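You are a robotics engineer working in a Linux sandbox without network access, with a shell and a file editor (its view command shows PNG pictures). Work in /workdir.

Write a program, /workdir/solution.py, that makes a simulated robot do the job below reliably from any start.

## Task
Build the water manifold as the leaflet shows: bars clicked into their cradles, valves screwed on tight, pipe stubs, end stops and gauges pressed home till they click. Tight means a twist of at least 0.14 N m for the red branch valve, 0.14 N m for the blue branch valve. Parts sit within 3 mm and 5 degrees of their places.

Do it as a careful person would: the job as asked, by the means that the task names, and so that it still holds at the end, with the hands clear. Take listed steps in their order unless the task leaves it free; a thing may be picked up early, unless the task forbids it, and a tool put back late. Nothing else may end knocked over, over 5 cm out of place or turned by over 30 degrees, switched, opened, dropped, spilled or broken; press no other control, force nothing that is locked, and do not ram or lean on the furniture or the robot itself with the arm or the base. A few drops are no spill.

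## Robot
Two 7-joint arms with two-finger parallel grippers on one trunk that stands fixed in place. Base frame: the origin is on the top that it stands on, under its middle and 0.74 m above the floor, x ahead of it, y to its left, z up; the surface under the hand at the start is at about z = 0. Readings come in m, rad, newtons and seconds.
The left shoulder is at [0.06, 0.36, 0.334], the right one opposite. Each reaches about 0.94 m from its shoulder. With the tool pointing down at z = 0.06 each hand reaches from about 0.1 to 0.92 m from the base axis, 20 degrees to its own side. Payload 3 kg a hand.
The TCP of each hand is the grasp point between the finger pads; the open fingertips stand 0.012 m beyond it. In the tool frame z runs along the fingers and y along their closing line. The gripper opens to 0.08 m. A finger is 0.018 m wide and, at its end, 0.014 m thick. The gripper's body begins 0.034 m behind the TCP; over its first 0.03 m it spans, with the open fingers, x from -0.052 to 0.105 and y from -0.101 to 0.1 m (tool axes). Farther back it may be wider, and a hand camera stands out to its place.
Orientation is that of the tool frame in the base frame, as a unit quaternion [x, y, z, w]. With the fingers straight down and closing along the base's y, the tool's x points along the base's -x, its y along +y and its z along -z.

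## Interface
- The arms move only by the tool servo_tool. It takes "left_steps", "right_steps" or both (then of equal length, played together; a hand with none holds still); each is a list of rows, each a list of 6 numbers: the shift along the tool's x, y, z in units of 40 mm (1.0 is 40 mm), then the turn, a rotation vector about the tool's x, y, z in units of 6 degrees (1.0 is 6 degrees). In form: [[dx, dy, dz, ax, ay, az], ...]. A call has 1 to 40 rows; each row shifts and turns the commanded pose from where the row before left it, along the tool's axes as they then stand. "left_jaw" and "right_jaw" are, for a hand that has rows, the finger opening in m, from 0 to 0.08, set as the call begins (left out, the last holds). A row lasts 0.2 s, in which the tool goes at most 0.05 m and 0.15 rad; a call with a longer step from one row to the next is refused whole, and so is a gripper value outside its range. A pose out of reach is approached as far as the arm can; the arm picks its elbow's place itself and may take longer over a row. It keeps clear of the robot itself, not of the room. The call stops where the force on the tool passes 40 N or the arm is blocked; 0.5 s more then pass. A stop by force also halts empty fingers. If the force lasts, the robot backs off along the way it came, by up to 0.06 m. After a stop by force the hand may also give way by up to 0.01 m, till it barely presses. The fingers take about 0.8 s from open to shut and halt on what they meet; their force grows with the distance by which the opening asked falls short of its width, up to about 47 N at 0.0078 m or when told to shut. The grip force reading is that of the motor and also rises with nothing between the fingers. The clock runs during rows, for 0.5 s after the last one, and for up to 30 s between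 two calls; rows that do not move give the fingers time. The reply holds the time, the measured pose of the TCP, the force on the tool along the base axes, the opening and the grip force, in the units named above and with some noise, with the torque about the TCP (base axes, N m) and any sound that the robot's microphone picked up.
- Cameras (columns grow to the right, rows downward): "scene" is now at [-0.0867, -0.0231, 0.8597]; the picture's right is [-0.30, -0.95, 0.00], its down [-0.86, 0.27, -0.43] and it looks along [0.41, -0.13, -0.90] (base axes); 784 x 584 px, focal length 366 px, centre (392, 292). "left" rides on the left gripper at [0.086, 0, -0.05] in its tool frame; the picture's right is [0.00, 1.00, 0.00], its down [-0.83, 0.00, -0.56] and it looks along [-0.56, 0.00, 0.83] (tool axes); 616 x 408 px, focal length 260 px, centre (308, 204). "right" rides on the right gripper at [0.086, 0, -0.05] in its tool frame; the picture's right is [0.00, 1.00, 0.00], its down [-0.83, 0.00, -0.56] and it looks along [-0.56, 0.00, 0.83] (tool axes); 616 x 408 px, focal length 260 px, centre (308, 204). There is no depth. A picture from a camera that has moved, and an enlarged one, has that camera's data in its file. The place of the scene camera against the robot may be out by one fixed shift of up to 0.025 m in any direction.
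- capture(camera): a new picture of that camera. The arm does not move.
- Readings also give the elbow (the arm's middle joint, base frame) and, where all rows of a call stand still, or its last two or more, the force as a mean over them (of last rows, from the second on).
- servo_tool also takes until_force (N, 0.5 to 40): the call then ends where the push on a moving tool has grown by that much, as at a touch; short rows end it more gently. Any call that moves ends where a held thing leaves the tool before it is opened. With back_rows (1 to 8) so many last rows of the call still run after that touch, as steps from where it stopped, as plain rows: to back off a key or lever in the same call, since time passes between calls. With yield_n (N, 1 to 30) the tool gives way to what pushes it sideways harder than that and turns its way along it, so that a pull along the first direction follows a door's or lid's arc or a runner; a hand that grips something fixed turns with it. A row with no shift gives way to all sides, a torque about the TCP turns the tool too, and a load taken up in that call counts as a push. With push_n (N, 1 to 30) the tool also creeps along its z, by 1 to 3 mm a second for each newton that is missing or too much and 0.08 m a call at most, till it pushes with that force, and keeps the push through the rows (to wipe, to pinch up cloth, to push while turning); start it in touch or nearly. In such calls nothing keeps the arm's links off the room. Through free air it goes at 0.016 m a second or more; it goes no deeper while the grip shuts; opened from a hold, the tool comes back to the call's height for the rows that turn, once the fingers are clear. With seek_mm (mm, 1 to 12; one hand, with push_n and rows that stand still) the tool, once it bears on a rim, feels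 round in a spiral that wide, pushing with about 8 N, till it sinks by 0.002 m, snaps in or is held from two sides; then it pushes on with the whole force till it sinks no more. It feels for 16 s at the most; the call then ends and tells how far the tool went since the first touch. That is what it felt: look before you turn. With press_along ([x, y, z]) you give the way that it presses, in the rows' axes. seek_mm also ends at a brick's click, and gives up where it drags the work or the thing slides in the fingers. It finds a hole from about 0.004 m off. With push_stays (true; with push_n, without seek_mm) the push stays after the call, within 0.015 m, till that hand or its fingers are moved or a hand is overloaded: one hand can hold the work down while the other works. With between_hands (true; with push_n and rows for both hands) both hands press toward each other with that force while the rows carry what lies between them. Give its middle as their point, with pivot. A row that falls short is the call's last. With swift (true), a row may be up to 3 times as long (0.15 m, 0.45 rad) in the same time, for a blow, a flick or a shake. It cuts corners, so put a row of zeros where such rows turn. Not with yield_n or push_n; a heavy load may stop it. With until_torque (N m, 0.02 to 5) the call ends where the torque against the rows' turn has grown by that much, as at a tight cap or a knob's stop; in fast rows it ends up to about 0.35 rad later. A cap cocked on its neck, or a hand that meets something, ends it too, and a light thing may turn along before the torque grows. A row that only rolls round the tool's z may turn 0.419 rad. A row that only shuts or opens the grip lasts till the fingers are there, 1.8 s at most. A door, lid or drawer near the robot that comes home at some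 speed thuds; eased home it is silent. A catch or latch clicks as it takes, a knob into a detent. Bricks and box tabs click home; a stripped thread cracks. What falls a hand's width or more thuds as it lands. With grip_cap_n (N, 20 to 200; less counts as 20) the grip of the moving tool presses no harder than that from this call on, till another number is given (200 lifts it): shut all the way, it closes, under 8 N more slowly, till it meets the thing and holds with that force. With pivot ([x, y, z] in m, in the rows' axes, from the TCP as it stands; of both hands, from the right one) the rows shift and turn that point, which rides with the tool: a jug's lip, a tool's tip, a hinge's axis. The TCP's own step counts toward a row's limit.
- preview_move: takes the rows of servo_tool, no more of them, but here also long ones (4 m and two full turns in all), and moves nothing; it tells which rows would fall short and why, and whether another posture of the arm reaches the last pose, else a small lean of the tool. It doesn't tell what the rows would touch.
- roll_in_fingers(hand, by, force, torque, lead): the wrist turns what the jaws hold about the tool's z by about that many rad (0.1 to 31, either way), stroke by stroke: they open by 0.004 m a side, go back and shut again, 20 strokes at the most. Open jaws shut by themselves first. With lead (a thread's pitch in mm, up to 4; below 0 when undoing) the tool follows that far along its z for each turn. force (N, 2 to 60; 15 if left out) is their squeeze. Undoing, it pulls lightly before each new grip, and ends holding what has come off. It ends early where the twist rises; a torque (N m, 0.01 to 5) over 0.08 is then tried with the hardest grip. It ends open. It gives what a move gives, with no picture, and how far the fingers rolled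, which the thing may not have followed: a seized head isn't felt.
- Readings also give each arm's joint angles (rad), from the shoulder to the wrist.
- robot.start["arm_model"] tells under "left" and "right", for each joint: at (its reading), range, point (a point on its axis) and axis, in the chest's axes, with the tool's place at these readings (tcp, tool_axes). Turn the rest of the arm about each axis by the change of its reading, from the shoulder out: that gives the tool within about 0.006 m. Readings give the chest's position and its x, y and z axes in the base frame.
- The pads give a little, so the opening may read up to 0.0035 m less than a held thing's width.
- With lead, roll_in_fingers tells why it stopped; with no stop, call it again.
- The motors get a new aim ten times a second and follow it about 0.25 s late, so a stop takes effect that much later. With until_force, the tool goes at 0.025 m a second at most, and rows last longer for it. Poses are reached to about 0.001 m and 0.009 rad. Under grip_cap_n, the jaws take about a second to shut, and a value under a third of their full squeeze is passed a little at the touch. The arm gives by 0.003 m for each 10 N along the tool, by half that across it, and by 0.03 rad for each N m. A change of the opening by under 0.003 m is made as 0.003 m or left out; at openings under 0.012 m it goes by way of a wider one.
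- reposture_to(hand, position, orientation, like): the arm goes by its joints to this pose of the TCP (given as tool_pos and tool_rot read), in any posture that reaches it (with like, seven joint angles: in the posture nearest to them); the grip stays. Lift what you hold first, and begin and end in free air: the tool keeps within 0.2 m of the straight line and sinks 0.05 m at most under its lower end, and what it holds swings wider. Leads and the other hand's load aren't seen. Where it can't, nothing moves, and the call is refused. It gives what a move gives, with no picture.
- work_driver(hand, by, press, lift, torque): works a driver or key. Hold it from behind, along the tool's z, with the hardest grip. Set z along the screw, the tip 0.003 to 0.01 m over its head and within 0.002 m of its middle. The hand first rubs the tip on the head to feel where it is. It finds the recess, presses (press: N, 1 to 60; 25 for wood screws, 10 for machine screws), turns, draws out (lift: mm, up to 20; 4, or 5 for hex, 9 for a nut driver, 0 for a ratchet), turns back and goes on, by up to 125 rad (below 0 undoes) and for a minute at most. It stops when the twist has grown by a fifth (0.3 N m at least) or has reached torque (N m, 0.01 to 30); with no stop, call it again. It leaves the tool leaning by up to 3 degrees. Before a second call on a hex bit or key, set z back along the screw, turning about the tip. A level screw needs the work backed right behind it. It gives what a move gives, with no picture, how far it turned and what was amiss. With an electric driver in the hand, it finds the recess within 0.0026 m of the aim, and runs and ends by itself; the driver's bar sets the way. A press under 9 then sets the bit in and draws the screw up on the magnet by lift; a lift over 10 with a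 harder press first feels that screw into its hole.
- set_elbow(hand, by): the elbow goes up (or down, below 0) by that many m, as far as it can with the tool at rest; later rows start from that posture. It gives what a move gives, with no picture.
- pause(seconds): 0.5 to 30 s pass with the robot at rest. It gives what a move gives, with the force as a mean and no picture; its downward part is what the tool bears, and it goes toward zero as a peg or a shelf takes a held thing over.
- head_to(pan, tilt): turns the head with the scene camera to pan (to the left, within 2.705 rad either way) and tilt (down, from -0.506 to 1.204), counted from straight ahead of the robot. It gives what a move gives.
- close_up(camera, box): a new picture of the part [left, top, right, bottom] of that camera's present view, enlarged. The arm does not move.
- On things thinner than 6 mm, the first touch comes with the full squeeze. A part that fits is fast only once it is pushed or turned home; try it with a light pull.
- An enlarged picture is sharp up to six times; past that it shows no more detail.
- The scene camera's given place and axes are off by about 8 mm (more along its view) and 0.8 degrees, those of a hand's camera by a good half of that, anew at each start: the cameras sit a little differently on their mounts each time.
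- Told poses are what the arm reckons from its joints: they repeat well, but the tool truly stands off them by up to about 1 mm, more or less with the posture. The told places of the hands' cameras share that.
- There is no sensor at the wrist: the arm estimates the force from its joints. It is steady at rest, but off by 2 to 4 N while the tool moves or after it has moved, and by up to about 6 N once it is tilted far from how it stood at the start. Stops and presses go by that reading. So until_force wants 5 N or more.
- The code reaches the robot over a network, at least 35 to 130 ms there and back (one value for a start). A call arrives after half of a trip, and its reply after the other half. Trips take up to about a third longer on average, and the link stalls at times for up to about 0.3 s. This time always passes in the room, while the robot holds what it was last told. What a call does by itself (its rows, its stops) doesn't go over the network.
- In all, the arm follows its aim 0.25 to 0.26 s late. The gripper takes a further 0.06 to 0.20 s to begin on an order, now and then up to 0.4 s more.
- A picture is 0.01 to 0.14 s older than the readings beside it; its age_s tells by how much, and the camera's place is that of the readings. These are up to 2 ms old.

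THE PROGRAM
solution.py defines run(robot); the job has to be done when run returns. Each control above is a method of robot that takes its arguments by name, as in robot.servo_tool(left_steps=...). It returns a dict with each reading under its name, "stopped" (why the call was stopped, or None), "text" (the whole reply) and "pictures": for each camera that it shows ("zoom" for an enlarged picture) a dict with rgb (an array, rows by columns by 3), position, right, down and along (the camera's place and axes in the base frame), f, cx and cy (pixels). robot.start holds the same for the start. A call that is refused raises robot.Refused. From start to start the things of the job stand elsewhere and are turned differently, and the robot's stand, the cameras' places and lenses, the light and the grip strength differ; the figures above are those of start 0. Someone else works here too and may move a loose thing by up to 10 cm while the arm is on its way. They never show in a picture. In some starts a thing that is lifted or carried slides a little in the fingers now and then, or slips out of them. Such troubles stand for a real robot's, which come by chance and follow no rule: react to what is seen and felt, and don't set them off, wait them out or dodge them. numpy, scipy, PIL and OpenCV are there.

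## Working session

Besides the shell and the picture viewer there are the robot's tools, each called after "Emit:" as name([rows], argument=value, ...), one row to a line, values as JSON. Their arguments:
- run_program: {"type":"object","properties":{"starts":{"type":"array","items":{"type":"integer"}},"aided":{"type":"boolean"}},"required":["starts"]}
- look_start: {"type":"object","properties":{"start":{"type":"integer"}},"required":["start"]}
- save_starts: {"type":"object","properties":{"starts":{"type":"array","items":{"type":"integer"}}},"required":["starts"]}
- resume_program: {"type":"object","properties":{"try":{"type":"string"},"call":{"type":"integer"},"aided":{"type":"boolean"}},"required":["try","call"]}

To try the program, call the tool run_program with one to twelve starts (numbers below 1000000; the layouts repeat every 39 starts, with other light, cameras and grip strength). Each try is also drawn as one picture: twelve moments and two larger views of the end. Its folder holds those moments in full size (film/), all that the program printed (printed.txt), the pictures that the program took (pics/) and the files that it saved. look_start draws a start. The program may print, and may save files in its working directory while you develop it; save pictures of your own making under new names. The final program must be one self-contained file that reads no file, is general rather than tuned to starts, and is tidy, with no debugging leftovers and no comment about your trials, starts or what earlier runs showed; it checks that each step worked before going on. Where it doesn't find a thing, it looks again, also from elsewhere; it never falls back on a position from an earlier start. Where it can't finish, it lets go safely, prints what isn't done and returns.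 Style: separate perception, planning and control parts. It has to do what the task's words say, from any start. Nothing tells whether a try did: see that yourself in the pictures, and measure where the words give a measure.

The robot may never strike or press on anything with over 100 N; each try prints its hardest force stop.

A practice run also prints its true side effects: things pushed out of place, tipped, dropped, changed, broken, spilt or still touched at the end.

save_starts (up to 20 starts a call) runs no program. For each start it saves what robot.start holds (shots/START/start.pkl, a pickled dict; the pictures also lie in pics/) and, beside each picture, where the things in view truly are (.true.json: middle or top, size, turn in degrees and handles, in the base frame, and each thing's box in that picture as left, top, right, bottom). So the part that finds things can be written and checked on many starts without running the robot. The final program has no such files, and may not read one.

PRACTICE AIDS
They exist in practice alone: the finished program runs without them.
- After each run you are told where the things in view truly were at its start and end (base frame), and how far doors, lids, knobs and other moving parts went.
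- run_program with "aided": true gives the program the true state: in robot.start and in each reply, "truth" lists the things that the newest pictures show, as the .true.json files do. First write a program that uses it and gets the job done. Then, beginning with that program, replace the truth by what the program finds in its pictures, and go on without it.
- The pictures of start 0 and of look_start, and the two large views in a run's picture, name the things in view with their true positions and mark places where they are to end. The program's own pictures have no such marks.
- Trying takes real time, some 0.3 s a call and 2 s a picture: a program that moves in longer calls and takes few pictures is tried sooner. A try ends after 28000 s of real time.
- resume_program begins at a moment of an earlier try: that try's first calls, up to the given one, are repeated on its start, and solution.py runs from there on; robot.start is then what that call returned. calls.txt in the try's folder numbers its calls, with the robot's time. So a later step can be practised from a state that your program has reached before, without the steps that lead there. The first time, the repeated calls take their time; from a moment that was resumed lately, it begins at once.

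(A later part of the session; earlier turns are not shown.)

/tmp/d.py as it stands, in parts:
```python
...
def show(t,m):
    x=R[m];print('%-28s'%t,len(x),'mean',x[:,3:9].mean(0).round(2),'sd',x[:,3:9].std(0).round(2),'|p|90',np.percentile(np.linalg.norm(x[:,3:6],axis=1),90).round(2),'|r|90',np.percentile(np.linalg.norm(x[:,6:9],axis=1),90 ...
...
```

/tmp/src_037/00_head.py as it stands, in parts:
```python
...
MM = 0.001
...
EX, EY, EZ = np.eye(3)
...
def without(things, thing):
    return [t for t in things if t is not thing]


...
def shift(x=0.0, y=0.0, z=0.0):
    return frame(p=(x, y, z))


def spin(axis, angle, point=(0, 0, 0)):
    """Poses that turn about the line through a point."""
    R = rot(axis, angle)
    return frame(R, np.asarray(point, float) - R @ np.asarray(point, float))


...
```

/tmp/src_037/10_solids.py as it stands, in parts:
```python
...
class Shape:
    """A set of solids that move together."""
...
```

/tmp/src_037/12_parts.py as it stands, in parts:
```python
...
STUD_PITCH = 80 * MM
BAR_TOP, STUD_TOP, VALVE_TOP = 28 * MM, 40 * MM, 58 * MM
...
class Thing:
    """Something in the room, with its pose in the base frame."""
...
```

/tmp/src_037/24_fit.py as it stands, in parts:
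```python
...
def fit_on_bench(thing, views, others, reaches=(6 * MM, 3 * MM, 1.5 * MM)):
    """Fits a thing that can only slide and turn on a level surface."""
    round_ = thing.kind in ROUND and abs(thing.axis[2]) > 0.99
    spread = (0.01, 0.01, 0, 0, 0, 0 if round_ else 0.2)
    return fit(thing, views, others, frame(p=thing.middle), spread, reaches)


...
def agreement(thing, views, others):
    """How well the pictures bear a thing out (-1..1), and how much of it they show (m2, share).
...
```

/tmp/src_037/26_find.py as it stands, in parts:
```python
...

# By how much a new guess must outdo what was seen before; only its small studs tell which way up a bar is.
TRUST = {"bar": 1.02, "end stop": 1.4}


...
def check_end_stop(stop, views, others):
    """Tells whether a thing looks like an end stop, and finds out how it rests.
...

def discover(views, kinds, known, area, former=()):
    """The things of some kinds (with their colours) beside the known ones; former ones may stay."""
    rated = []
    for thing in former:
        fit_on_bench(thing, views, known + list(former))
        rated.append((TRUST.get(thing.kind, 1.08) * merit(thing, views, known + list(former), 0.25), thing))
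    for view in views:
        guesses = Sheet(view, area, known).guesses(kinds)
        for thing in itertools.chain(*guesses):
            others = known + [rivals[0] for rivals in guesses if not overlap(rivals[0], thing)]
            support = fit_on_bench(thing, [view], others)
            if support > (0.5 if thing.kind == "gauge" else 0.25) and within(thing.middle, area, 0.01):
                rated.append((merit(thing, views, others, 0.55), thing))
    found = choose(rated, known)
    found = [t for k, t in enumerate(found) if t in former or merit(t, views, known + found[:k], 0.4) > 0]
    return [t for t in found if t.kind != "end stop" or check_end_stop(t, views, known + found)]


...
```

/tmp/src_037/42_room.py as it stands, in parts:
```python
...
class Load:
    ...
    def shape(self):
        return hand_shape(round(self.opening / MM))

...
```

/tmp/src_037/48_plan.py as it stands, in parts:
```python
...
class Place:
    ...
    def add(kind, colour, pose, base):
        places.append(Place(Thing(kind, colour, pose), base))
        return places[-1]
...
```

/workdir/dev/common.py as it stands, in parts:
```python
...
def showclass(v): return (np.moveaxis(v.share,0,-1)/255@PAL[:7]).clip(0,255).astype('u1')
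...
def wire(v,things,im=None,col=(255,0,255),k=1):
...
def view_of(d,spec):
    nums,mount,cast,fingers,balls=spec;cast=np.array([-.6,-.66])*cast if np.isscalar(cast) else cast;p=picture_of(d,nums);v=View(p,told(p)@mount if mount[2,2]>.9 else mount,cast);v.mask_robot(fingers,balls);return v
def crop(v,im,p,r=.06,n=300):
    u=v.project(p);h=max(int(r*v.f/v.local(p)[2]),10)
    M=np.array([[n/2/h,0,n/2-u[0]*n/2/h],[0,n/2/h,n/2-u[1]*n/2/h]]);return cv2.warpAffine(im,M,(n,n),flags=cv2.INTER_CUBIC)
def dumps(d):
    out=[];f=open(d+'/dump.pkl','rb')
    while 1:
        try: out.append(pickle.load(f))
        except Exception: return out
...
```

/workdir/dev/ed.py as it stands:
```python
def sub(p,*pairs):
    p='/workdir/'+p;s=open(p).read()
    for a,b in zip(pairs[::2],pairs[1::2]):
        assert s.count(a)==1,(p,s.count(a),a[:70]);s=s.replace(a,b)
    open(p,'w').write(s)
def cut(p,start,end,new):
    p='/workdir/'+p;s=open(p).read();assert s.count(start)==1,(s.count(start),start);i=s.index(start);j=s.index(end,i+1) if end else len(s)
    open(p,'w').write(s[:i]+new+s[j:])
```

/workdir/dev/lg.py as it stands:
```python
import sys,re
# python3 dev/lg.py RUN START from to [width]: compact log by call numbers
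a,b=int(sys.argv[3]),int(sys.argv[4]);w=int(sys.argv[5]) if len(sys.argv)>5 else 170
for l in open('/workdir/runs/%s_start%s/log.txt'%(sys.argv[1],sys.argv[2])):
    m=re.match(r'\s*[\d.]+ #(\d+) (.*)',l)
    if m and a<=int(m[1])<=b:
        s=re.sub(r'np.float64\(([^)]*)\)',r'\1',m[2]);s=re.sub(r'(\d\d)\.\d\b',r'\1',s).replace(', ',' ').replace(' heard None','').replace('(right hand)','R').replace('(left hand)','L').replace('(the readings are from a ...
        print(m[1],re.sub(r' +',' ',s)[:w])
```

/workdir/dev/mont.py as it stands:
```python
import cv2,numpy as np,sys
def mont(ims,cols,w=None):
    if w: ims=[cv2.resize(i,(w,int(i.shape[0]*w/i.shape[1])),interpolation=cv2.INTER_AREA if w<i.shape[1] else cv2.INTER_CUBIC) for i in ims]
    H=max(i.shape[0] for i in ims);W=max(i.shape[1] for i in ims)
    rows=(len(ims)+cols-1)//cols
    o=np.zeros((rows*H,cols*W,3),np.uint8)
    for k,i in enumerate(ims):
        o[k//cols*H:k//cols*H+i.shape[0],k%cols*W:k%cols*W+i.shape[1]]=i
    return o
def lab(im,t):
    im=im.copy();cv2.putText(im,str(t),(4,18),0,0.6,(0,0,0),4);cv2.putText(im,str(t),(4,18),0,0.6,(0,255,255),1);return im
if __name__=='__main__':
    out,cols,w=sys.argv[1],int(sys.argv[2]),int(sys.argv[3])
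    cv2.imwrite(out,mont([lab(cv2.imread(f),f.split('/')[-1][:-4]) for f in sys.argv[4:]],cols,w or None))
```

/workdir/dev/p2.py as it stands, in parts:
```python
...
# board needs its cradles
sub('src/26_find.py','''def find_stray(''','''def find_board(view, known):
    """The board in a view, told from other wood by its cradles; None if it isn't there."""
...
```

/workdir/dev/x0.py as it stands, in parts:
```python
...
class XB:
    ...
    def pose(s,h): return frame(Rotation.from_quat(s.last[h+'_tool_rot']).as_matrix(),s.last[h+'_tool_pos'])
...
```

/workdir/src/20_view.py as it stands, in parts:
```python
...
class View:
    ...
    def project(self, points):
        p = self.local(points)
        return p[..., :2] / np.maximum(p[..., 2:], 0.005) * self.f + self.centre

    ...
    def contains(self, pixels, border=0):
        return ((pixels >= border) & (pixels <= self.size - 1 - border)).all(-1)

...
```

View /workdir/v/a.png

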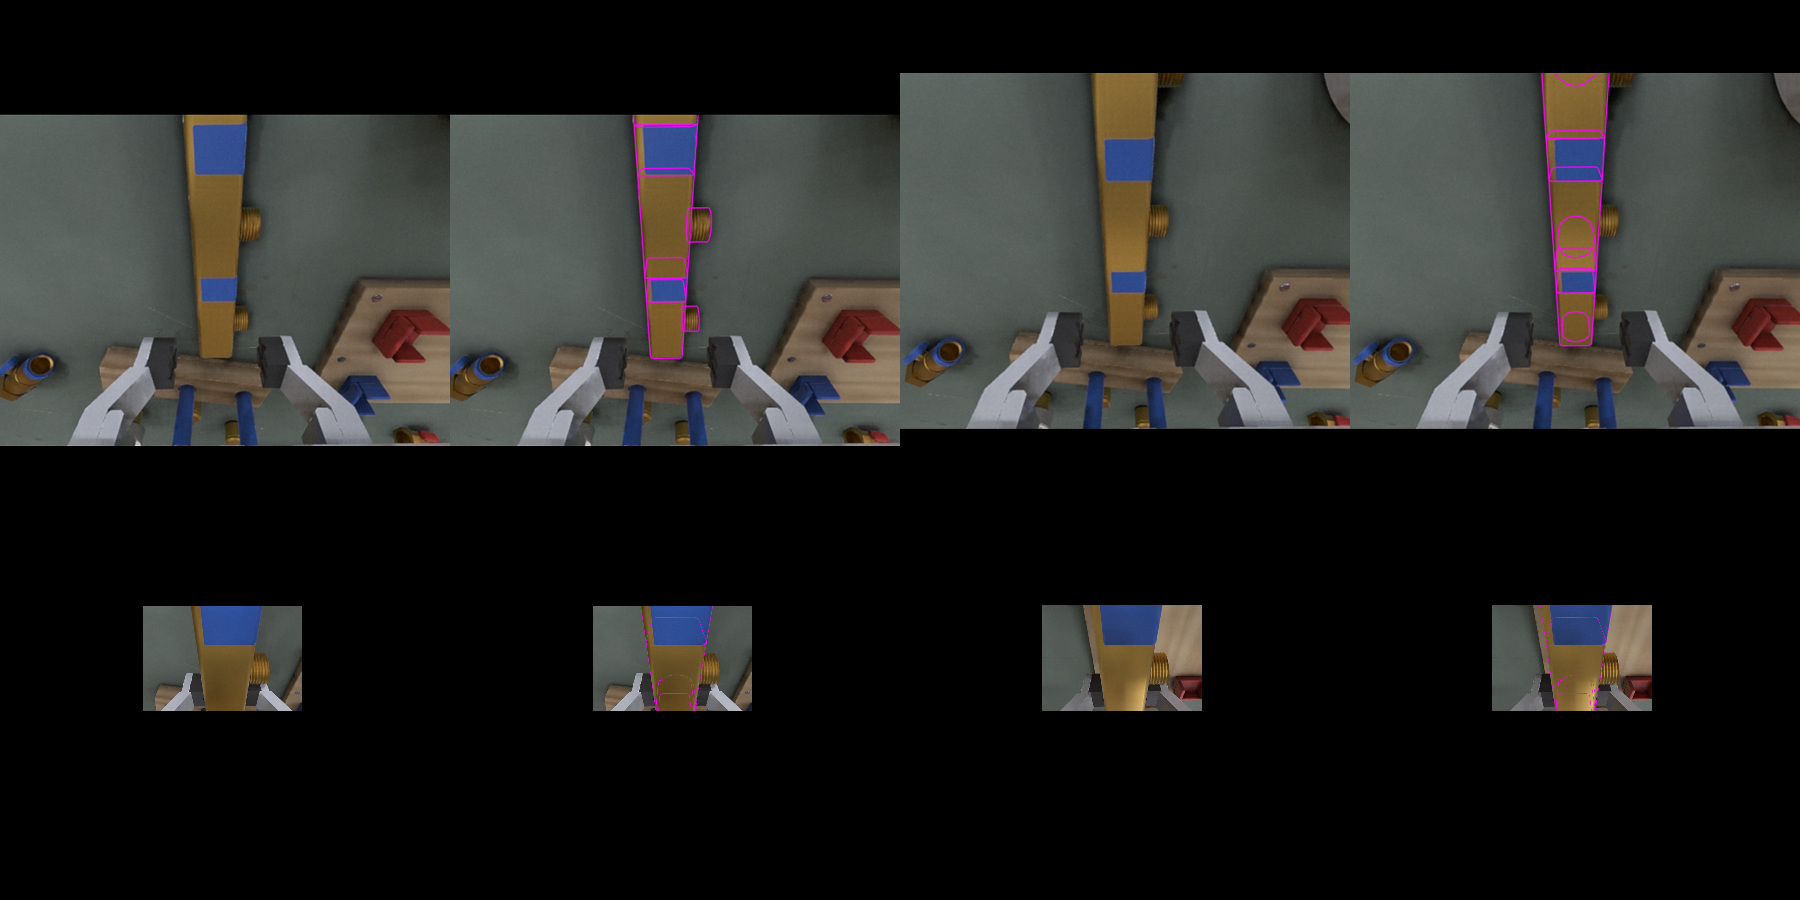

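```bash
cd /workdir && cat dev/ed.py && cat src/10_solids.py src/20_view.py && sed -n 1,124p src/00_head.py
```

```text
def sub(p,*pairs):
    p='/workdir/'+p;s=open(p).read()
    for a,b in zip(pairs[::2],pairs[1::2]):
        assert s.count(a)==1,(p,s.count(a),a[:70]);s=s.replace(a,b)
    open(p,'w').write(s)
def cut(p,start,end,new):
    p='/workdir/'+p;s=open(p).read();assert s.count(start)==1,(s.count(start),start);i=s.index(start);j=s.index(end,i+1) if end else len(s)
    open(p,'w').write(s[:i]+new+s[j:])


# ======================================================================================
# Shapes (built in mm, kept in m)
# ======================================================================================

BENCH, WOOD, BRASS, RED, BLUE, WHITE, GREY = range(7)
ANY = 7  # a surface whose colour tells nothing


class Solid:
    """A convex body of one colour."""

    def __init__(self, colour, corners):
        self.colour, self.corners = colour, np.asarray(corners, float) * MM
        hull = ConvexHull(self.corners)
        self.planes = np.unique(hull.equations.round(7) + 0.0, axis=0)
        self.faces = self.corners[hull.simplices]

    def surface(self, spacing):
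        """Points all over the surface, those on the rims of the faces first."""
        rims, inside = [self.corners], []
        for face in self.faces:
            n = int(np.linalg.norm(face - np.roll(face, 1, 0), axis=1).max() / spacing) + 2
            i, j = np.triu_indices(n + 1)
            weights = np.c_[i, j - i, n - j] / n
            rims.append(weights[weights.min(1) == 0] @ face)
            inside.append(weights[weights.min(1) > 0] @ face)
        return np.concatenate(rims + inside)


def box(colour, x, y, z, pose=np.eye(4)):
    return Solid(colour, carry(pose, list(itertools.product(x, y, z))))


def lathe(colour, profile, sides=24, pose=np.eye(4)):
    """A body of revolution about z from (radius, z) pairs."""
    a = np.arange(sides) * 2 * np.pi / sides
    rings = [np.stack([r * np.cos(a), r * np.sin(a), np.full(sides, z)], -1) for r, z in profile]
    return Solid(colour, carry(pose, np.concatenate(rings)))


def rod(colour, radius, z0, z1, sides=24, pose=np.eye(4)):
    return lathe(colour, [(radius, z0), (radius, z1)], sides, pose)


class Shape:
    """A set of solids that move together."""

    def __init__(self, solids, spacing=4 * MM):
        self.solids, self.spacing = solids, spacing
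        self.colours = np.array([s.colour for s in solids])
        self.corners = np.concatenate([s.corners for s in solids])
        self.middle = (self.corners.min(0) + self.corners.max(0)) / 2
        self.radius = np.linalg.norm(self.corners - self.middle, axis=1).max()
        most = max(len(s.planes) for s in solids)
        self.planes = np.array([np.resize(s.planes, (most, 4)) for s in solids])

    def points(self):
        """Evenly spread points of the surface."""
        points = np.concatenate([s.surface(self.spacing) for s in self.solids])
        return points[np.unique(np.floor(points / self.spacing), axis=0, return_index=True)[1]]

    def cores(self):
        """Points well inside the solids."""
        return np.concatenate([0.3 * s.corners[::1 + len(s.corners) // 12] + 0.7 * s.corners.mean(0) for s in self.solids])

    def distance(self, points):
        """How far points in the shape's frame lie outside it; near its edges this errs low."""
        heights = self.planes[..., :3] @ points.T + self.planes[..., 3:]
        return heights.max(1).min(0)

    def hit(self, origin, rays):
        """Distance along each unit ray to each solid, inf where it misses."""
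        slope = self.planes[..., :3] @ rays.T
        height = (self.planes[..., :3] @ origin + self.planes[..., 3])[..., None]
        t = -height / np.where(np.abs(slope) < 1e-9, 1e-9, slope)
        enter = np.where(slope < -1e-9, t, -np.inf).max(1)
        leave = np.where(slope < -1e-9, np.inf, t).min(1)
        return np.where((enter < leave) & (enter > 0), enter, np.inf).T


# ======================================================================================
# Perception: pictures
# ======================================================================================

BENCH_CHROMA = np.array([-0.113, -0.064])  # the grey-green top in white light


def soft(x):
    return np.clip(0.5 + x, 0, 1)


def chroma(rgb):
    """Log ratios of red and blue to green, and the smoothed picture."""
    smooth = cv2.GaussianBlur(rgb.astype(np.float32), (0, 0), 0.8)
    log = np.log(smooth + 6)
    return log[..., ::2] - log[..., 1:2], smooth


def colour_cast(views, middle):
    """How far off its usual chroma some views show the bench top, which is most of what lies round a place."""
    x, y = np.meshgrid(np.linspace(-0.2, 0.2, 40), np.linspace(-0.42, 0.42, 80))
    points, seen = np.stack([x + middle[0], y + middle[1], 0 * x], -1), []
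    for view in views:
        u, v = view.project(points[view.shows(points) & view.steep(points)]).round().astype(int).T
        seen.append(chroma(view.rgb)[0][v, u])
    seen = np.concatenate(seen)
    off = np.linalg.norm(seen - np.median(seen, 0), axis=1)
    return np.median(seen[off <= np.median(off)], 0) - BENCH_CHROMA


def classify(rgb, cast):
    """The share of each colour class in each pixel; glare may be brass as well as wood."""
    ratios, smooth = chroma(rgb)
    (r, b), level = np.moveaxis(ratios - np.float32(cast), -1, 0), smooth.mean(-1) + 6
    glare = soft((smooth[..., :2].min(-1) - 228) / 20)
    share = np.zeros((7,) + r.shape, np.float32)
    rest = np.ones_like(r)
    for colour, evidence in ((RED, (r + 0.3 * b - 0.32) / 0.16), (BLUE, (b - 0.5 * r - 0.36) / 0.2),
                             (BRASS, (0.5 * r - b - 0.45 * np.maximum(r, 0) - 0.43) / 0.1),
                             (BENCH, (-r - 0.6 * b - 0.07 - 0.4 * glare) / 0.06), (WOOD, (r - b - 0.17) / 0.1)):
        share[colour] = rest * soft(evidence)
        rest = rest - share[colour]
    share[BRASS] += glare * share[WOOD]
    small = [cv2.resize(m, None, fx=0.125, fy=0.125, interpolation=cv2.INTER_AREA)
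             for m in (share[BENCH] * level, share[BENCH])]
    lit, weight = (cv2.GaussianBlur(m, (0, 0), len(m) / 8) + 0.02 * m.mean() for m in small)
    bench = cv2.resize((lit + 0.01) / (weight + 1e-4), r.shape[::-1])
    share[WHITE] = rest * np.maximum(soft((level / bench - 1.2) / 0.4), glare)
    share[GREY] = rest - share[WHITE]
    return share


class View:
    """A picture, with the pose of its camera."""

    def __init__(self, picture, pose, cast):
        self.pose = pose
        self.f, self.centre = picture["f"], np.array([picture["cx"], picture["cy"]]) - 0.5
        self.rgb = picture["rgb"]
        self.share = (255 * classify(self.rgb, cast)).clip(0, 255).round().astype(np.uint8)
        self.size = np.array(self.rgb.shape[1::-1])
        self.screen = np.full(self.rgb.shape[:2], np.inf, np.float32)

    @property
    def eye(self):
        return self.pose[:3, 3]

    def local(self, points):
        return (np.asarray(points) - self.eye) @ self.pose[:3, :3]

    def project(self, points):
        p = self.local(points)
        return p[..., :2] / np.maximum(p[..., 2:], 0.005) * self.f + self.centre

    def rays(self, pixels):
        xy = (np.asarray(pixels) - self.centre) / self.f
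        return unit(np.concatenate([xy, np.ones_like(xy[..., :1])], -1) @ self.pose[:3, :3].T)

    def contains(self, pixels, border=0):
        return ((pixels >= border) & (pixels <= self.size - 1 - border)).all(-1)

    def mask_robot(self, fingers, balls):
        """Notes where the hand's own fingers and other parts of the robot hide the room."""
        self.screen[:] = np.inf
        depths = self.local(balls[:, :3])[:, 2]
        for k in np.argsort(-depths):
            if depths[k] > balls[k, 3] + 0.02:
                cv2.circle(self.screen, self.project(balls[k, :3]).astype(int).tolist(),
                           int(balls[k, 3] * self.f / depths[k]), float(np.linalg.norm(balls[k, :3] - self.eye)), -1)
        for corners in fingers:
            ring = cv2.convexHull(self.project(corners).astype(np.int32))
            cv2.fillConvexPoly(self.screen, ring, 0.0)
            cv2.polylines(self.screen, [ring], True, 0.0, int(0.03 * self.f))

    def shows(self, points, border=0):
        """Whether points lie in the picture with nothing of the robot before them."""
        pixels = self.project(points)
        u, v = np.moveaxis(np.clip(pixels.round(), 0, self.size - 1).astype(int), -1, 0)
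        return self.contains(pixels, border) & (self.screen[v, u] > np.linalg.norm(points - self.eye, axis=-1))

    def steep(self, points, least=0.4):
        """Whether the camera looks down on points steeply enough to tell where they lie."""
        return unit(self.eye - points)[..., 2] > least

    def true_to_colour(self, thing):
        """Whether a thing is seen from high enough for its colours to count; at a flat angle they fade."""
        return self.steep(thing.middle, 0.62)

    def sample(self, pixels):
        """Colour shares at an array (n x m x 2) of pixel places."""
        where = np.ascontiguousarray(pixels, np.float32)
        return np.stack([cv2.remap(layer, where, None, cv2.INTER_LINEAR, borderMode=cv2.BORDER_REPLICATE)
                         for layer in self.share], -1) / np.float32(255)

    def trace(self, pixels, things):
        """What each pixel meets first: distance, index of the thing (-1: none), solid, colour."""
        rays = self.rays(pixels)
        depth = np.full(len(rays), np.inf)
        owner, solid = np.full((2, len(rays)), -1)
        colour = np.full(len(rays), BENCH)
        for k, thing in enumerate(things):
            to_middle = thing.middle - self.eye
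            near = np.flatnonzero(to_middle @ to_middle - (rays @ to_middle) ** 2 < thing.shape.radius ** 2)
            if len(near):
                t = thing.shape.hit(carry(inverse(thing.pose), self.eye), rays[near] @ thing.pose[:3, :3])
                first = t.min(1) < depth[near]
                near, t = near[first], t[first]
                depth[near], owner[near], solid[near] = t.min(1), k, t.argmin(1)
                colour[near] = thing.shape.colours[solid[near]]
        return depth, owner, solid, colour
"""Builds the water manifold of the leaflet with a two-armed robot."""
import functools
import itertools
from collections import Counter
from dataclasses import dataclass, replace

import cv2
import numpy as np
from scipy.spatial import ConvexHull, KDTree
from scipy.spatial.transform import Rotation

MM = 0.001
DEG = np.pi / 180
HANDS = ("left", "right")
EX, EY, EZ = np.eye(3)
ALL_ROUND = np.arange(24) * 15 * DEG


def other(hand):
    return HANDS[hand == "left"]


# ======================================================================================
# Geometry
# ======================================================================================

def without(things, thing):
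    return [t for t in things if t is not thing]


def unit(v):
    v = np.asarray(v, float)
    return v / np.maximum(np.linalg.norm(v, axis=-1, keepdims=True), 1e-12)


def wrap(angle):
    return (angle + np.pi) % (2 * np.pi) - np.pi


def rot(axis, angle):
    """Rotation matrices about one unit axis, for one angle or an array of them."""
    k = np.array([[0, -axis[2], axis[1]], [axis[2], 0, -axis[0]], [-axis[1], axis[0], 0]])
    a = np.asarray(angle, float)[..., None, None]
    return np.eye(3) + np.sin(a) * k + (1 - np.cos(a)) * (k @ k)


def frame(R=np.eye(3), p=(0, 0, 0)):
    """4 x 4 poses from rotations and positions."""
    R, p = np.asarray(R, float), np.asarray(p, float)
    T = np.zeros(np.broadcast_shapes(R.shape[:-2], p.shape[:-1]) + (4, 4))
    T[..., :3, :3], T[..., :3, 3], T[..., 3, 3] = R, p, 1
    return T


def shift(x=0.0, y=0.0, z=0.0):
    return frame(p=(x, y, z))


def spin(axis, angle, point=(0, 0, 0)):
    """Poses that turn about the line through a point."""
    R = rot(axis, angle)
    return frame(R, np.asarray(point, float) - R @ np.asarray(point, float))


def turn_onto(u, v):
    """The least turn that brings one direction onto another."""
    return spin(unit(np.cross(u, v)), np.arccos(np.clip(unit(u) @ unit(v), -1, 1)))


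def twist(v):
    """The pose of a small step: three shifts and a rotation vector."""
    return frame(Rotation.from_rotvec(v[3:]).as_matrix(), v[:3])


def inverse(T):
    Rt = np.swapaxes(T[..., :3, :3], -1, -2)
    return frame(Rt, -(Rt @ T[..., :3, 3:])[..., 0])


def carry(T, points):
    """Points (n x 3, or a single one) moved by one pose or a stack of poses."""
    points = np.asarray(points, float)
    if points.ndim == 1:
        return T[..., :3, :3] @ points + T[..., :3, 3]
    return points @ np.swapaxes(T[..., :3, :3], -1, -2) + T[..., None, :3, 3]


def rotvec(R):
    return Rotation.from_matrix(R).as_rotvec()


def gap(A, B):
    """Distance and angle between two poses."""
    return np.linalg.norm(A[:3, 3] - B[:3, 3]), np.linalg.norm(rotvec(A[:3, :3].T @ B[:3, :3]))


def between(A, B, n):
    """n poses on the straight way from A to B, the last being B."""
    s = np.arange(1, n + 1)[:, None] / n
    turn = Rotation.from_rotvec(s * rotvec(A[:3, :3].T @ B[:3, :3])).as_matrix()
    return frame(A[:3, :3] @ turn, A[:3, 3] + s * (B[:3, 3] - A[:3, 3]))


def within(points, area, margin=0.0):
    """Whether points lie over an area, given by two corners, and this far from its edge."""
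    xy = np.asarray(points)[..., :2]
    return ((xy > np.add(area[0], margin)) & (xy < np.subtract(area[1], margin))).all(-1)


def heading(v):
    return np.arctan2(v[1], v[0])


def flat(angle):
    return np.array([np.cos(angle), np.sin(angle), 0.0])


def pointing_down(yaw):
    """Tool axes with the fingers straight down; the hand camera looks toward the yaw."""
    return rot(EZ, yaw) @ np.diag([-1.0, 1.0, -1.0])


def raised(T, height):
    return shift(z=height) @ T
```

```bash
cd /workdir && python3 - <<'E'
import sys;sys.path.insert(0,'dev')
from ed import *
sub('src/26_find.py','''# By how much a new guess must outdo what was seen before; only its small studs tell which way up a bar is.
TRUST = {"bar": 1.02, "end stop": 1.4}
''','''# By how much a new guess must outdo what was seen before.
TRUST = {"end stop": 1.4}
''','''def discover(views, kinds, known, area, former=()):''','''def check_bar(bar, views, others):
    """Finds out which way up a bar is; only its studs tell, where they stand out from its body."""
    body, studs = (Shape(solids) for solids in (bar.shape.solids[:-3], bar.shape.solids[-3:]))
    others = without(others, bar) + [Thing(bar.kind, bar.colour, bar.pose, body)]

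    def gain(pose):
        ratings = [agreement(Thing(bar.kind, bar.colour, pose @ shift(x), Shape(studs.solids[1:2])), views, others)
                   for x in (-STUD_PITCH, 0, STUD_PITCH)]
        return sum((score - 0.1) * size for score, size, _ in ratings)
    rolls = bar.pose @ spin(EX, np.array([1, 2, 3]) * np.pi / 2, BAR_TOP / 2 * EZ)
    best = max(rolls[rolls[:, 2, 2] > -0.5], key=gain)
    if gain(best) > gain(bar.pose) + 30 * MM ** 2:
        bar.pose = best
        fit_on_bench(bar, views, without(others, others[-1]))


def discover(views, kinds, known, area, former=()):''')
E
cat > dev/t_bar2.py <<'E'
from common import *
import sys
for d in sorted(glob.glob('/workdir/runs/%s_start*'%sys.argv[1])):
  for tag,n,specs,things,extra in dumps(d):
    if tag!='update' or not extra or n>700: continue
    T=[Thing(*t) for t in things]
    for bar in [t for t in T if t.kind=='bar' and np.linalg.norm(t.middle-extra[0])<.2]:
        views=[view_of(d,s) for s in specs]
        if agreement(bar,views,T)[2]<.4: continue
        fit_on_bench(bar,views,T)
        body=Shape(bar.shape.solids[:-3]);stud=Shape(bar.shape.solids[-2:-1]);others=without(T,bar)+[Thing('bar',bar.colour,bar.pose,body)]
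        def gain(pose): return sum((s-.1)*a for s,a,_ in [agreement(Thing('bar',bar.colour,pose@shift(x),stud),views,others) for x in (-.08,0,.08)])/MM**2
        rolls=bar.pose@spin(EX,np.arange(4)*np.pi/2,BAR_TOP/2*EZ);g=[round(gain(p)) for p in rolls if p[2,2]>-.5]
        print(d[-11:],n,bar,(bar.middle*1e3).round(),len(views),'agree %.2f'%agreement(bar,views,T)[0],g,'CHANGE' if max(g[1:])>g[0] else '',flush=True)
E
timeout 550 python3 dev/t_bar2.py 037 > v/bar2.txt; wc -l v/bar2.txt; python3 - <<'E'
import re
for l in open('/workdir/v/bar2.txt'):
    g=eval(re.findall(r'\[[-\d, ]+\]',l)[-1])
    if g[0]-max(g[1:])<150: print(l,end='')
E
```

```text
52 v/bar2.txt
037_start43 157 blue bar [235. 796.  20.] 1 agree 0.75 [0, 274, -606] CHANGE
037_start46 243 blue bar [ 362. -254.   40.] 1 agree 0.41 [118, -17, 25] 
037_start49 529 blue bar [ 364. -252.   40.] 1 agree 0.56 [108, 8, -33] 
037_start52 159 blue bar [ 179. -516.   20.] 1 agree 0.84 [0, -623, 388] CHANGE
037_start52 228 blue bar [ 363. -250.   40.] 1 agree 0.81 [0, -46, 611] CHANGE
037_start52 238 blue bar [ 363. -249.   40.] 1 agree 0.80 [0, -94, 686] CHANGE
037_start52 254 blue bar [ 363. -250.   40.] 1 agree 0.80 [0, -46, 608] CHANGE
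037_start52 264 blue bar [ 363. -250.   40.] 1 agree 0.76 [0, -95, 682] CHANGE
037_start52 281 blue bar [ 363. -250.   40.] 1 agree 0.82 [0, -42, 605] CHANGE
037_start52 286 blue bar [ 362. -250.   40.] 1 agree 0.81 [0, -62, 473] CHANGE
037_start52 353 blue bar [ 363. -249.   40.] 1 agree 0.77 [0, -46, 596] CHANGE
```

```bash
cd /workdir && python3 - <<'E'
import sys;sys.path.insert(0,'dev')
from ed import *
cut('src/26_find.py','def check_bar(','def discover(','''def check_bar(bar, views, others):
    """Finds out which way up a bar is; only its studs tell, where they stand out from its body."""
    body, stud = Shape(bar.shape.solids[:-3]), Shape(bar.shape.solids[-2:-1])
    beside = without(others, bar) + [Thing(bar.kind, bar.colour, bar.pose, body)]

    def gain(pose):
        studs = [Thing(bar.kind, bar.colour, pose @ shift(k * STUD_PITCH), stud) for k in (-1, 0, 1)]
        return sum((score - 0.1) * size for score, size, _ in (agreement(s, views, beside) for s in studs))
    rolled = bar.pose @ spin(EX, np.array([1, 2, 3]) * np.pi / 2, BAR_TOP / 2 * EZ)
    best = max(rolled[rolled[:, 2, 2] > -0.5], key=gain)
    if gain(best) > gain(bar.pose) + 30 * MM ** 2:
        bar.pose = best
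        fit_on_bench(bar, views, others)


''')
sub('src/26_find.py','''    return [t for t in found if t.kind != "end stop" or check_end_stop(t, views, known + found)]''','''    for bar in [t for t in found if t.kind == "bar"]:
        check_bar(bar, views, known + found)
    return [t for t in found if t.kind != "end stop" or check_end_stop(t, views, known + found)]''')
E
python3 dev/lg.py 037 43 0 99999 190 | grep -v -E "hold|aim|approach \(|took|REFUSED|valve 0|turning|release|SCREW|screwed|on: |press True|snap" | head -150
```

```text
101 survey 22 missing {} board [314 250 0.0] [[84 5.2 -49] [88 -0.4 -61]]
101 PLAN blue bar 17s left carry blue bar [154 -105 14] w 40 lean [0.0 0.0] to [238 790 14] cost 4.6
140 PLAN blue bar 8s left carry blue bar [238 791 14] w 20 lean [48 42] to [240 793 44] cost 7.5
149  update new [('blue bar' [234 797 20] 1.0)] gone [('blue bar' [237 791 14])]
149  approach None
149 PLAN blue bar 3s left mount blue bar [234 797 20] w 28 lean [0.0 0.0] to [362 230 38] cost 3.8
157  update new [('blue bar' [238 791 14] 0.0)] gone [('blue bar' [235 796 20])]
157  approach None
157 PLAN blue bar 7s left carry blue bar [238 791 14] w 20 lean [44 46] to [240 788 44] cost 7.4
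187 PLAN blue bar 3s left mount blue bar [239 789 20] w 28 lean [0.0 0.0] to [362 250 38] cost 3.6
227 PLAN red bar 8s left mount red bar [132 554 20] w 28 lean [0.0 0.0] to [267 230 38] cost 7.7
273 PLAN blue valve 20s right carry blue valve [310 -93 14] w 24 lean [44 46] to [236 -44 60] cost 5.9
291  servo stopped in row 5 R: the held thing left the tool pos [298 -64 71] F [-1.3 -0.7 0.7] w 0.0
291 SETBACK right the blue valve slipped out of the fingers w 0.0
292 LOOK_OVER [298 -64 71]
299  update new [('blue valve' [301 -86 14] 0.0)] gone []
299 PLAN blue valve 17s right carry blue valve [453 -235 14] w 24 lean [44 46] to [521 -325 60] cost 4.8
323 PLAN blue valve 1s right mount blue valve [518 -328 29] w 24 lean [0.0 0.0] to [362 170 105] cost 2.1
371  servo stopped in row 3 R: touch pos [361 170 110] F [0.3 0.8 0.8] w 0.0353
461 PLAN blue valve 32s right carry blue valve [184 91 14] w 24 lean [0.0 0.0] to [546 -333 14] cost 5.5
488 PLAN blue valve 5s right carry blue valve [519 -334 14] w 24 lean [44 46] to [521 -325 60] cost 4.4
511 PLAN blue valve 1s right mount blue valve [519 -328 29] w 24 lean [0.0 0.0] to [362 250 105] cost 2.1
650 PLAN blue valve 13s right carry blue valve [301 -86 14] w 58 lean [0.0 0.0] to [522 -331 14] cost 4.1
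671  servo stopped in row 3 R: touch pos [521 -331 14] F [-0.1 1.1 -0.7] w 0.0578
675 PLAN blue valve 6s right carry blue valve [518 -327 14] w 24 lean [48 42] to [521 -325 60] cost 3.3
681  update new [('blue valve' [519 -327 14] 0.0)] gone [('blue valve' [519 -327 14])]
681  approach None
681 PLAN blue valve 6s right carry blue valve [519 -327 14] w 24 lean [44 46] to [521 -325 60] cost 4.3
691  repos stopped R: the held thing left the tool pos [525 -317 88] F [-1.7 -0.9 0.2] w 0.0
691 SETBACK right the right arm was stopped: stopped R: the held thing left the tool; the commanded pose is now the measured one w 0.0
692 LOOK_OVER [525 -317 88]
699  update new [('blue valve' [518 -418 14] 0.0)] gone []
699 PLAN blue valve 8s right carry blue valve [518 -418 14] w 37 lean [0.0 0.0] to [518 -331 14] cost 4.3
721 PLAN blue valve 4s right carry blue valve [519 -329 14] w 24 lean [44 46] to [519 -334 60] cost 4.4
739  servo stopped in row 3 R: touch pos [519 -335 62] F [-1.5 0.3 -0.6] w 0.0243
743 PLAN blue valve 1s right mount blue valve [518 -330 29] w 24 lean [0.0 0.0] to [362 330 105] cost 2.0
945 PLAN red valve 3s left mount red valve [302 515 29] w 24 lean [15 15] to [267 170 105] cost 6.4
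982  servo row 3 L: it sank and bears again or is held from two sides pos [268 170 110] F [0.7 -1.6 0.5] w 0.0243
982  SEEK left 5.3 [-0.0 -0.0 5.3]
1008  servo stopped in row 3 R: touch pos [267 170 110] F [-1.0 -0.5 0.5] w 0.0357
1028  servo stopped in row 3 R: touch pos [267 170 110] F [0.0 -0.3 0.2] w 0.0357
1053  servo stopped in row 3 R: touch pos [268 170 110] F [-0.8 0.0 -0.3] w 0.0361
1139 PLAN red valve 25s left carry red valve [493 451 14] w 58 lean [0.0 0.0] to [178 794 14] cost 4.3
1169 PLAN red valve 18s left carry red valve [178 789 14] w 24 lean [44 46] to [173 788 60] cost 4.9
1194 PLAN red valve 13s left mount red valve [177 790 29] w 24 lean [30 30] to [267 250 105] cost 9.6
1340 PLAN red valve 9s left carry red valve [640 614 14] w 58 lean [0.0 0.0] to [196 787 14] cost 4.6
1352  update new [('end stop' [741 605 12] 1.0)] gone [('red valve' [640 614 14])]
1352  approach None
1352 LOOK_OVER [640 614 14]
1359  update new [('red valve' [744 588 14] 0.0)] gone [('end stop' [740 605 12])]
1359 PLAN red valve 9s left carry red valve [744 588 14] w 58 lean [15 15] to [198 790 16] cost 12
1365  update new [('red valve' [743 588 14] 0.0)] gone [('red valve' [746 588 14])]
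1365  approach None
1365 PLAN red valve 13s NONE
1365 LOOK_EVERYWHERE {}
1428  STRAYS 0s [] missing {}
1428 PLAN red valve 15s left carry red valve [743 588 14] w 58 lean [15 15] to [198 794 16] cost 13
1456 PLAN red valve 4s left carry red valve [198 795 14] w 24 lean [48 42] to [174 789 60] cost 3.7
1462  update new [('red valve' [197 792 14] 0.0)] gone [('red valve' [197 793 14])]
1462  approach None
1462 PLAN red valve 5s left carry red valve [197 792 14] w 24 lean [44 46] to [193 788 60] cost 4.9
1484 PLAN red valve 1s left mount red valve [198 790 29] w 24 lean [0.0 0.0] to [267 330 105] cost 8.7
1636 PLAN blue short stub 2s right mount blue short stub [382 -20 40] w 16 lean [0.0 0.0] to [362 250 146] cost 2.0
1646  servo stopped in row 6 R: the held thing left the tool pos [382 -18 128] F [0.0 0.5 -0.6] w 0.0
1646 SETBACK right the blue short stub slipped out of the fingers w 0.0
1647 LOOK_OVER [382 -18 128]
1654  update new [('blue short stub' [382 -19 40] 1.0)] gone []
1654 PLAN blue short stub 2s right mount blue short stub [382 -19 40] w 16 lean [0.0 0.0] to [362 250 146] cost 1.9
1664  servo stopped in row 5 R: the held thing left the tool pos [381 -19 113] F [0.4 -0.5 -1.2] w 0.0
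1664 SETBACK right the blue short stub slipped out of the fingers w 0.0
1665 LOOK_OVER [381 -19 113]
1684  STRAYS 1s [] missing {('short stub' 4): 1}
1684 PLAN blue short stub 2s right mount blue short stub [385 -79 40] w 16 lean [0.0 0.0] to [362 250 146] cost 1.9
1743 PLAN blue short stub 0s NONE
1743 LOOK_EVERYWHERE {('short stub' 4): 1}
1808  STRAYS 0s [] missing {}
1808 PLAN blue short stub 2s right mount blue short stub [382 -20 40] w 16 lean [0.0 0.0] to [362 330 146] cost 2.4
1842  servo row 3 R: it sank and bears again or is held from two sides pos [361 331 148] F [1.0 -0.2 0.2] w 0.0156
1842  SEEK left 2.5 [-0.2 -0.5 2.5]
1853 PLAN red short stub 2s left mount red short stub [424 477 40] w 16 lean [15 15] to [267 170 146] cost 5.8
1887  servo row 3 L: it sank and bears again or is held from two sides pos [266 170 147] F [0.3 -0.8 1.0] w 0.0156
1887  SEEK left 2.1 [-2.5 1.6 2.1]
1899 PLAN red short stub 1s left mount red short stub [425 538 40] w 16 lean [15 15] to [267 250 146] cost 8.7
1928  SEEK left 0.3 [-0.7 0.3 0.3]
1930 PLAN blue long stub 1s left mount blue long stub [388 -138 55] w 16 lean [0.0 0.0] to [362 170 176] cost 2.3
1940  servo stopped in row 6 L: the held thing left the tool pos [386 -139 157] F [-0.2 -0.1 -0.2] w 0.0
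1940 SETBACK left the blue long stub slipped out of the fingers w 0.0
1941 LOOK_OVER [386 -139 157]
1965  STRAYS 1s [('blue long stub' [380 -151 54] [0.02 0.02 1.0])] missing {}
1965 PLAN blue long stub 2s right mount blue long stub [380 -151 54] w 16 lean [0.0 1.1] to [362 170 176] cost 2.1
1970  update new [] gone [('blue long stub' [380 -151 54])]
1970  approach None
1970 LOOK_OVER [380 -151 54]
1989  STRAYS 1s [('blue long stub' [381 -150 56] [0.03 0.03 1.0])] missing {}
1989 PLAN blue long stub 2s right mount blue long stub [381 -150 56] w 16 lean [0.0 2.2] to [362 170 176] cost 2.2
1994  update new [] gone [('blue long stub' [381 -150 56])]
1994  approach None
1994 LOOK_OVER [381 -150 56]
2013  STRAYS 0s [('blue long stub' [380 -149 56] [0.01 0.03 1.0])] missing {}
2013 PLAN blue long stub 1s right mount blue long stub [380 -149 56] w 16 lean [0.0 1.8] to [362 170 176] cost 2.1
2018  update new [] gone [('blue long stub' [380 -149 56])]
2018  approach None
2018 LOOK_OVER [380 -149 56]
2037  STRAYS 0s [('blue long stub' [379 -153 55] [0.0 -0.04 1.0])] missing {}
2037 PLAN blue long stub 2s right mount blue long stub [379 -153 55] w 16 lean [0.0 1.0] to [362 170 176] cost 2.2
2042  update new [('blue short stub' [356 -135 35] 1.0)] gone [('blue long stub' [379 -153 55])]
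2042  approach None
2042 LOOK_OVER [379 -153 55]
2049  update new [] gone [('blue short stub' [356 -135 35])]
2061  STRAYS 1s [] missing {('long stub' 4): 1}
2061 PLAN blue long stub 0s NONE
2061 LOOK_EVERYWHERE {('long stub' 4): 1}
2122  STRAYS 0s [] missing {}
2122 PLAN blue long stub 2s right mount blue long stub [387 -140 55] w 16 lean [0.0 0.0] to [362 170 176] cost 2.0
2132 SETBACK right the fingers missed the blue long stub w 0.0289
2133 LOOK_OVER [391 -139 94]
2140  update new [] gone [('blue long stub' [391 -139 55])]
2152  STRAYS 1s [('blue long stub' [376 -153 54] [0.02 -0.03 1.0])] missing {}
2152 PLAN blue long stub 2s right mount blue long stub [376 -153 54] w 16 lean [0.0 2.2] to [362 170 176] cost 2.3
2157  update new [] gone [('blue long stub' [376 -153 54])]
2157  approach None
2157 LOOK_OVER [376 -153 54]
2176  STRAYS 1s [('blue long stub' [377 -151 55] [0.06 0.02 1.0])] missing {}
2176 PLAN blue long stub 2s right mount blue long stub [377 -151 55] w 16 lean [0.0 3.3] to [362 170 176] cost 2.3
2181  update new [('blue short stub' [341 -148 35] 1.0)] gone [('blue long stub' [377 -151 55])]
2181  approach None
2181 LOOK_OVER [377 -151 55]
2188  update new [] gone [('blue short stub' [341 -148 35])]
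2200  STRAYS 1s [('blue long stub' [377 -151 55] [0.04 0.01 1.0])] missing {}
2200 PLAN blue long stub 2s right mount blue long stub [377 -151 55] w 16 lean [0.0 2.1] to [362 170 176] cost 2.3
2205  update new [('blue short stub' [351 -163 35] 1.0)] gone [('blue long stub' [377 -151 55])]
2205  approach None
2205 LOOK_OVER [377 -151 55]
2212  update new [] gone [('blue short stub' [351 -163 35])]
2224  STRAYS 1s [('blue long stub' [377 -152 55] [0.04 -0.01 1.0])] missing {}
2224 PLAN blue long stub 2s right mount blue long stub [377 -152 55] w 16 lean [0.0 2.2] to [362 170 176] cost 2.2
2229  update new [] gone [('blue long stub' [377 -152 55])]
2229  approach None
2229 LOOK_OVER [377 -152 55]
2248  STRAYS 1s [('blue long stub' [377 -152 55] [0.03 -0.02 1.0])] missing {}
2248 PLAN blue long stub 2s right mount blue long stub [377 -152 55] w 16 lean [0.0 2.0] to [362 170 176] cost 2.4
2253  update new [('blue short stub' [395 -181 35] 1.0)] gone [('blue long stub' [377 -152 55])]
2253  approach None
2253 LOOK_OVER [377 -152 55]
2260  update new [] gone [('blue short stub' [395 -181 35])]
2272  STRAYS 1s [('blue long stub' [378 -152 55] [0.06 0.0 1.0])] missing {}
2272 PLAN blue long stub 2s left mount blue long stub [378 -152 55] w 16 lean [0.0 3.4] to [362 170 176] cost 2.7
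2283  update new [] gone [('blue long stub' [378 -152 55])]
2283  approach None
2283 LOOK_OVER [378 -152 55]
```

```bash
cd /workdir && python3 dev/lg.py 037 43 2283 99999 170 | grep -v -E "hold|aim|approach \(|took|REFUSED|valve 0|turning|release|SCREW|screwed|on: |press True|snap" | head -60; cat > dev/show.py <<'E'
from common import *
import sys
# show.py RUN START x y z(mm) radius(mm) n1 n2 ... : crops (plain + wire) of every view of those dumps
d='/workdir/runs/%s_start%s'%(sys.argv[1],sys.argv[2]);p=np.array(sys.argv[3:6],float)*MM;r=float(sys.argv[6])*MM;ims=[];seen=set()
N=int(os.environ.get('N',300));C=int(os.environ.get('C',6))
for tag,n,specs,things,extra in dumps(d):
    if n in map(int,sys.argv[7:]):
        T=[Thing(*t) for t in things];T=[t for t in T if np.linalg.norm(t.middle-p)<r+t.shape.radius and t.kind not in('mast','leaflet')]
        for s in specs:
            if tuple(s[0]) in seen: continue
            seen.add(tuple(s[0]));v=view_of(d,s)
            if not v.contains(v.project(p),-50): continue
            a=crop(v,np.ascontiguousarray(v.rgb[...,::-1]),p,r,N);cv2.putText(a,str(n),(4,16),0,.5,(255,255,255));ims+=[a]
            if not os.environ.get('PLAIN'): ims+=[crop(v,wire(v,T) if not os.environ.get('CLS') else showclass(v),p,r,N)]
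cv2.imwrite('/workdir/v/a.png',np.vstack([np.hstack(ims[k:k+C]+[ims[0]*0]*(C-len(ims[k:k+C]))) for k in range(0,len(ims),C)]))
E
python3 dev/show.py 037 43 383 -140 40 70 1965 1970 2122
```

```text
2283  update new [] gone [('blue long stub' [378 -152 55])]
2283  approach None
2283 LOOK_OVER [378 -152 55]
2307  STRAYS 1s [('blue long stub' [378 -149 56] [0.06 0.07 1.0])] missing {}
2307 PLAN blue long stub 2s left mount blue long stub [378 -149 56] w 16 lean [0.0 5.4] to [362 170 176] cost 2.9
2317  approach None
2317 PLAN blue long stub 2s left mount blue long stub [380 -145 55] w 16 lean [0.0 0.0] to [362 170 176] cost 1.9
2357 PLAN red long stub 1s left mount red long stub [424 598 55] w 16 lean [30 30] to [267 330 176] cost 8.0
2386  servo row 3 L: it sank and bears again or is held from two sides pos [268 329 177] F [-0.7 -2.2 2.7] w 0.016
2386  SEEK left 1.5 [-0.6 -0.8 1.5]
2401 PLAN end stop 3s right mount end stop [389 64 12] w 24 lean [0.0 0.0] to [362 250 154] cost 3.1
2461 PLAN end stop 1s left mount end stop [364 617 12] w 24 lean [0.0 0.0] to [362 330 154] cost 4.3
2508 PLAN end stop 2s right mount end stop [478 -69 12] w 24 lean [0.0 0.0] to [267 170 154] cost 2.9
2525  repos stopped R: the held thing left the tool heard thud pos [287 159 232] F [-0.4 1.3 -0.7] w 0.0
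2525 SETBACK right the right arm was stopped: stopped R: the held thing left the tool; the commanded pose is now the measured one w 0.0
2526 LOOK_OVER [287 159 232]
2537  update new [('end stop' [383 43 12] 1.0)] gone []
2537 PLAN end stop 2s right mount end stop [383 43 12] w 24 lean [0.0 0.0] to [267 170 154] cost 3.0
2548  approach None
2548 PLAN end stop 1s left mount end stop [405 685 12] w 24 lean [15 15] to [267 170 154] cost 5.7
2603 PLAN end stop 955s right carry end stop [382 45 12] w 24 lean [0.0 0.0] to [518 -329 20] cost 2.9
2613  update new [('end stop' [383 45 12] -1.0)] gone [('end stop' [382 45 12])]
2613  approach None
2613 CRASH Traceback (most recent call last):
2618 END ['end stop' 'gauge' 'gauge'] real 5358 cpu 1580
```

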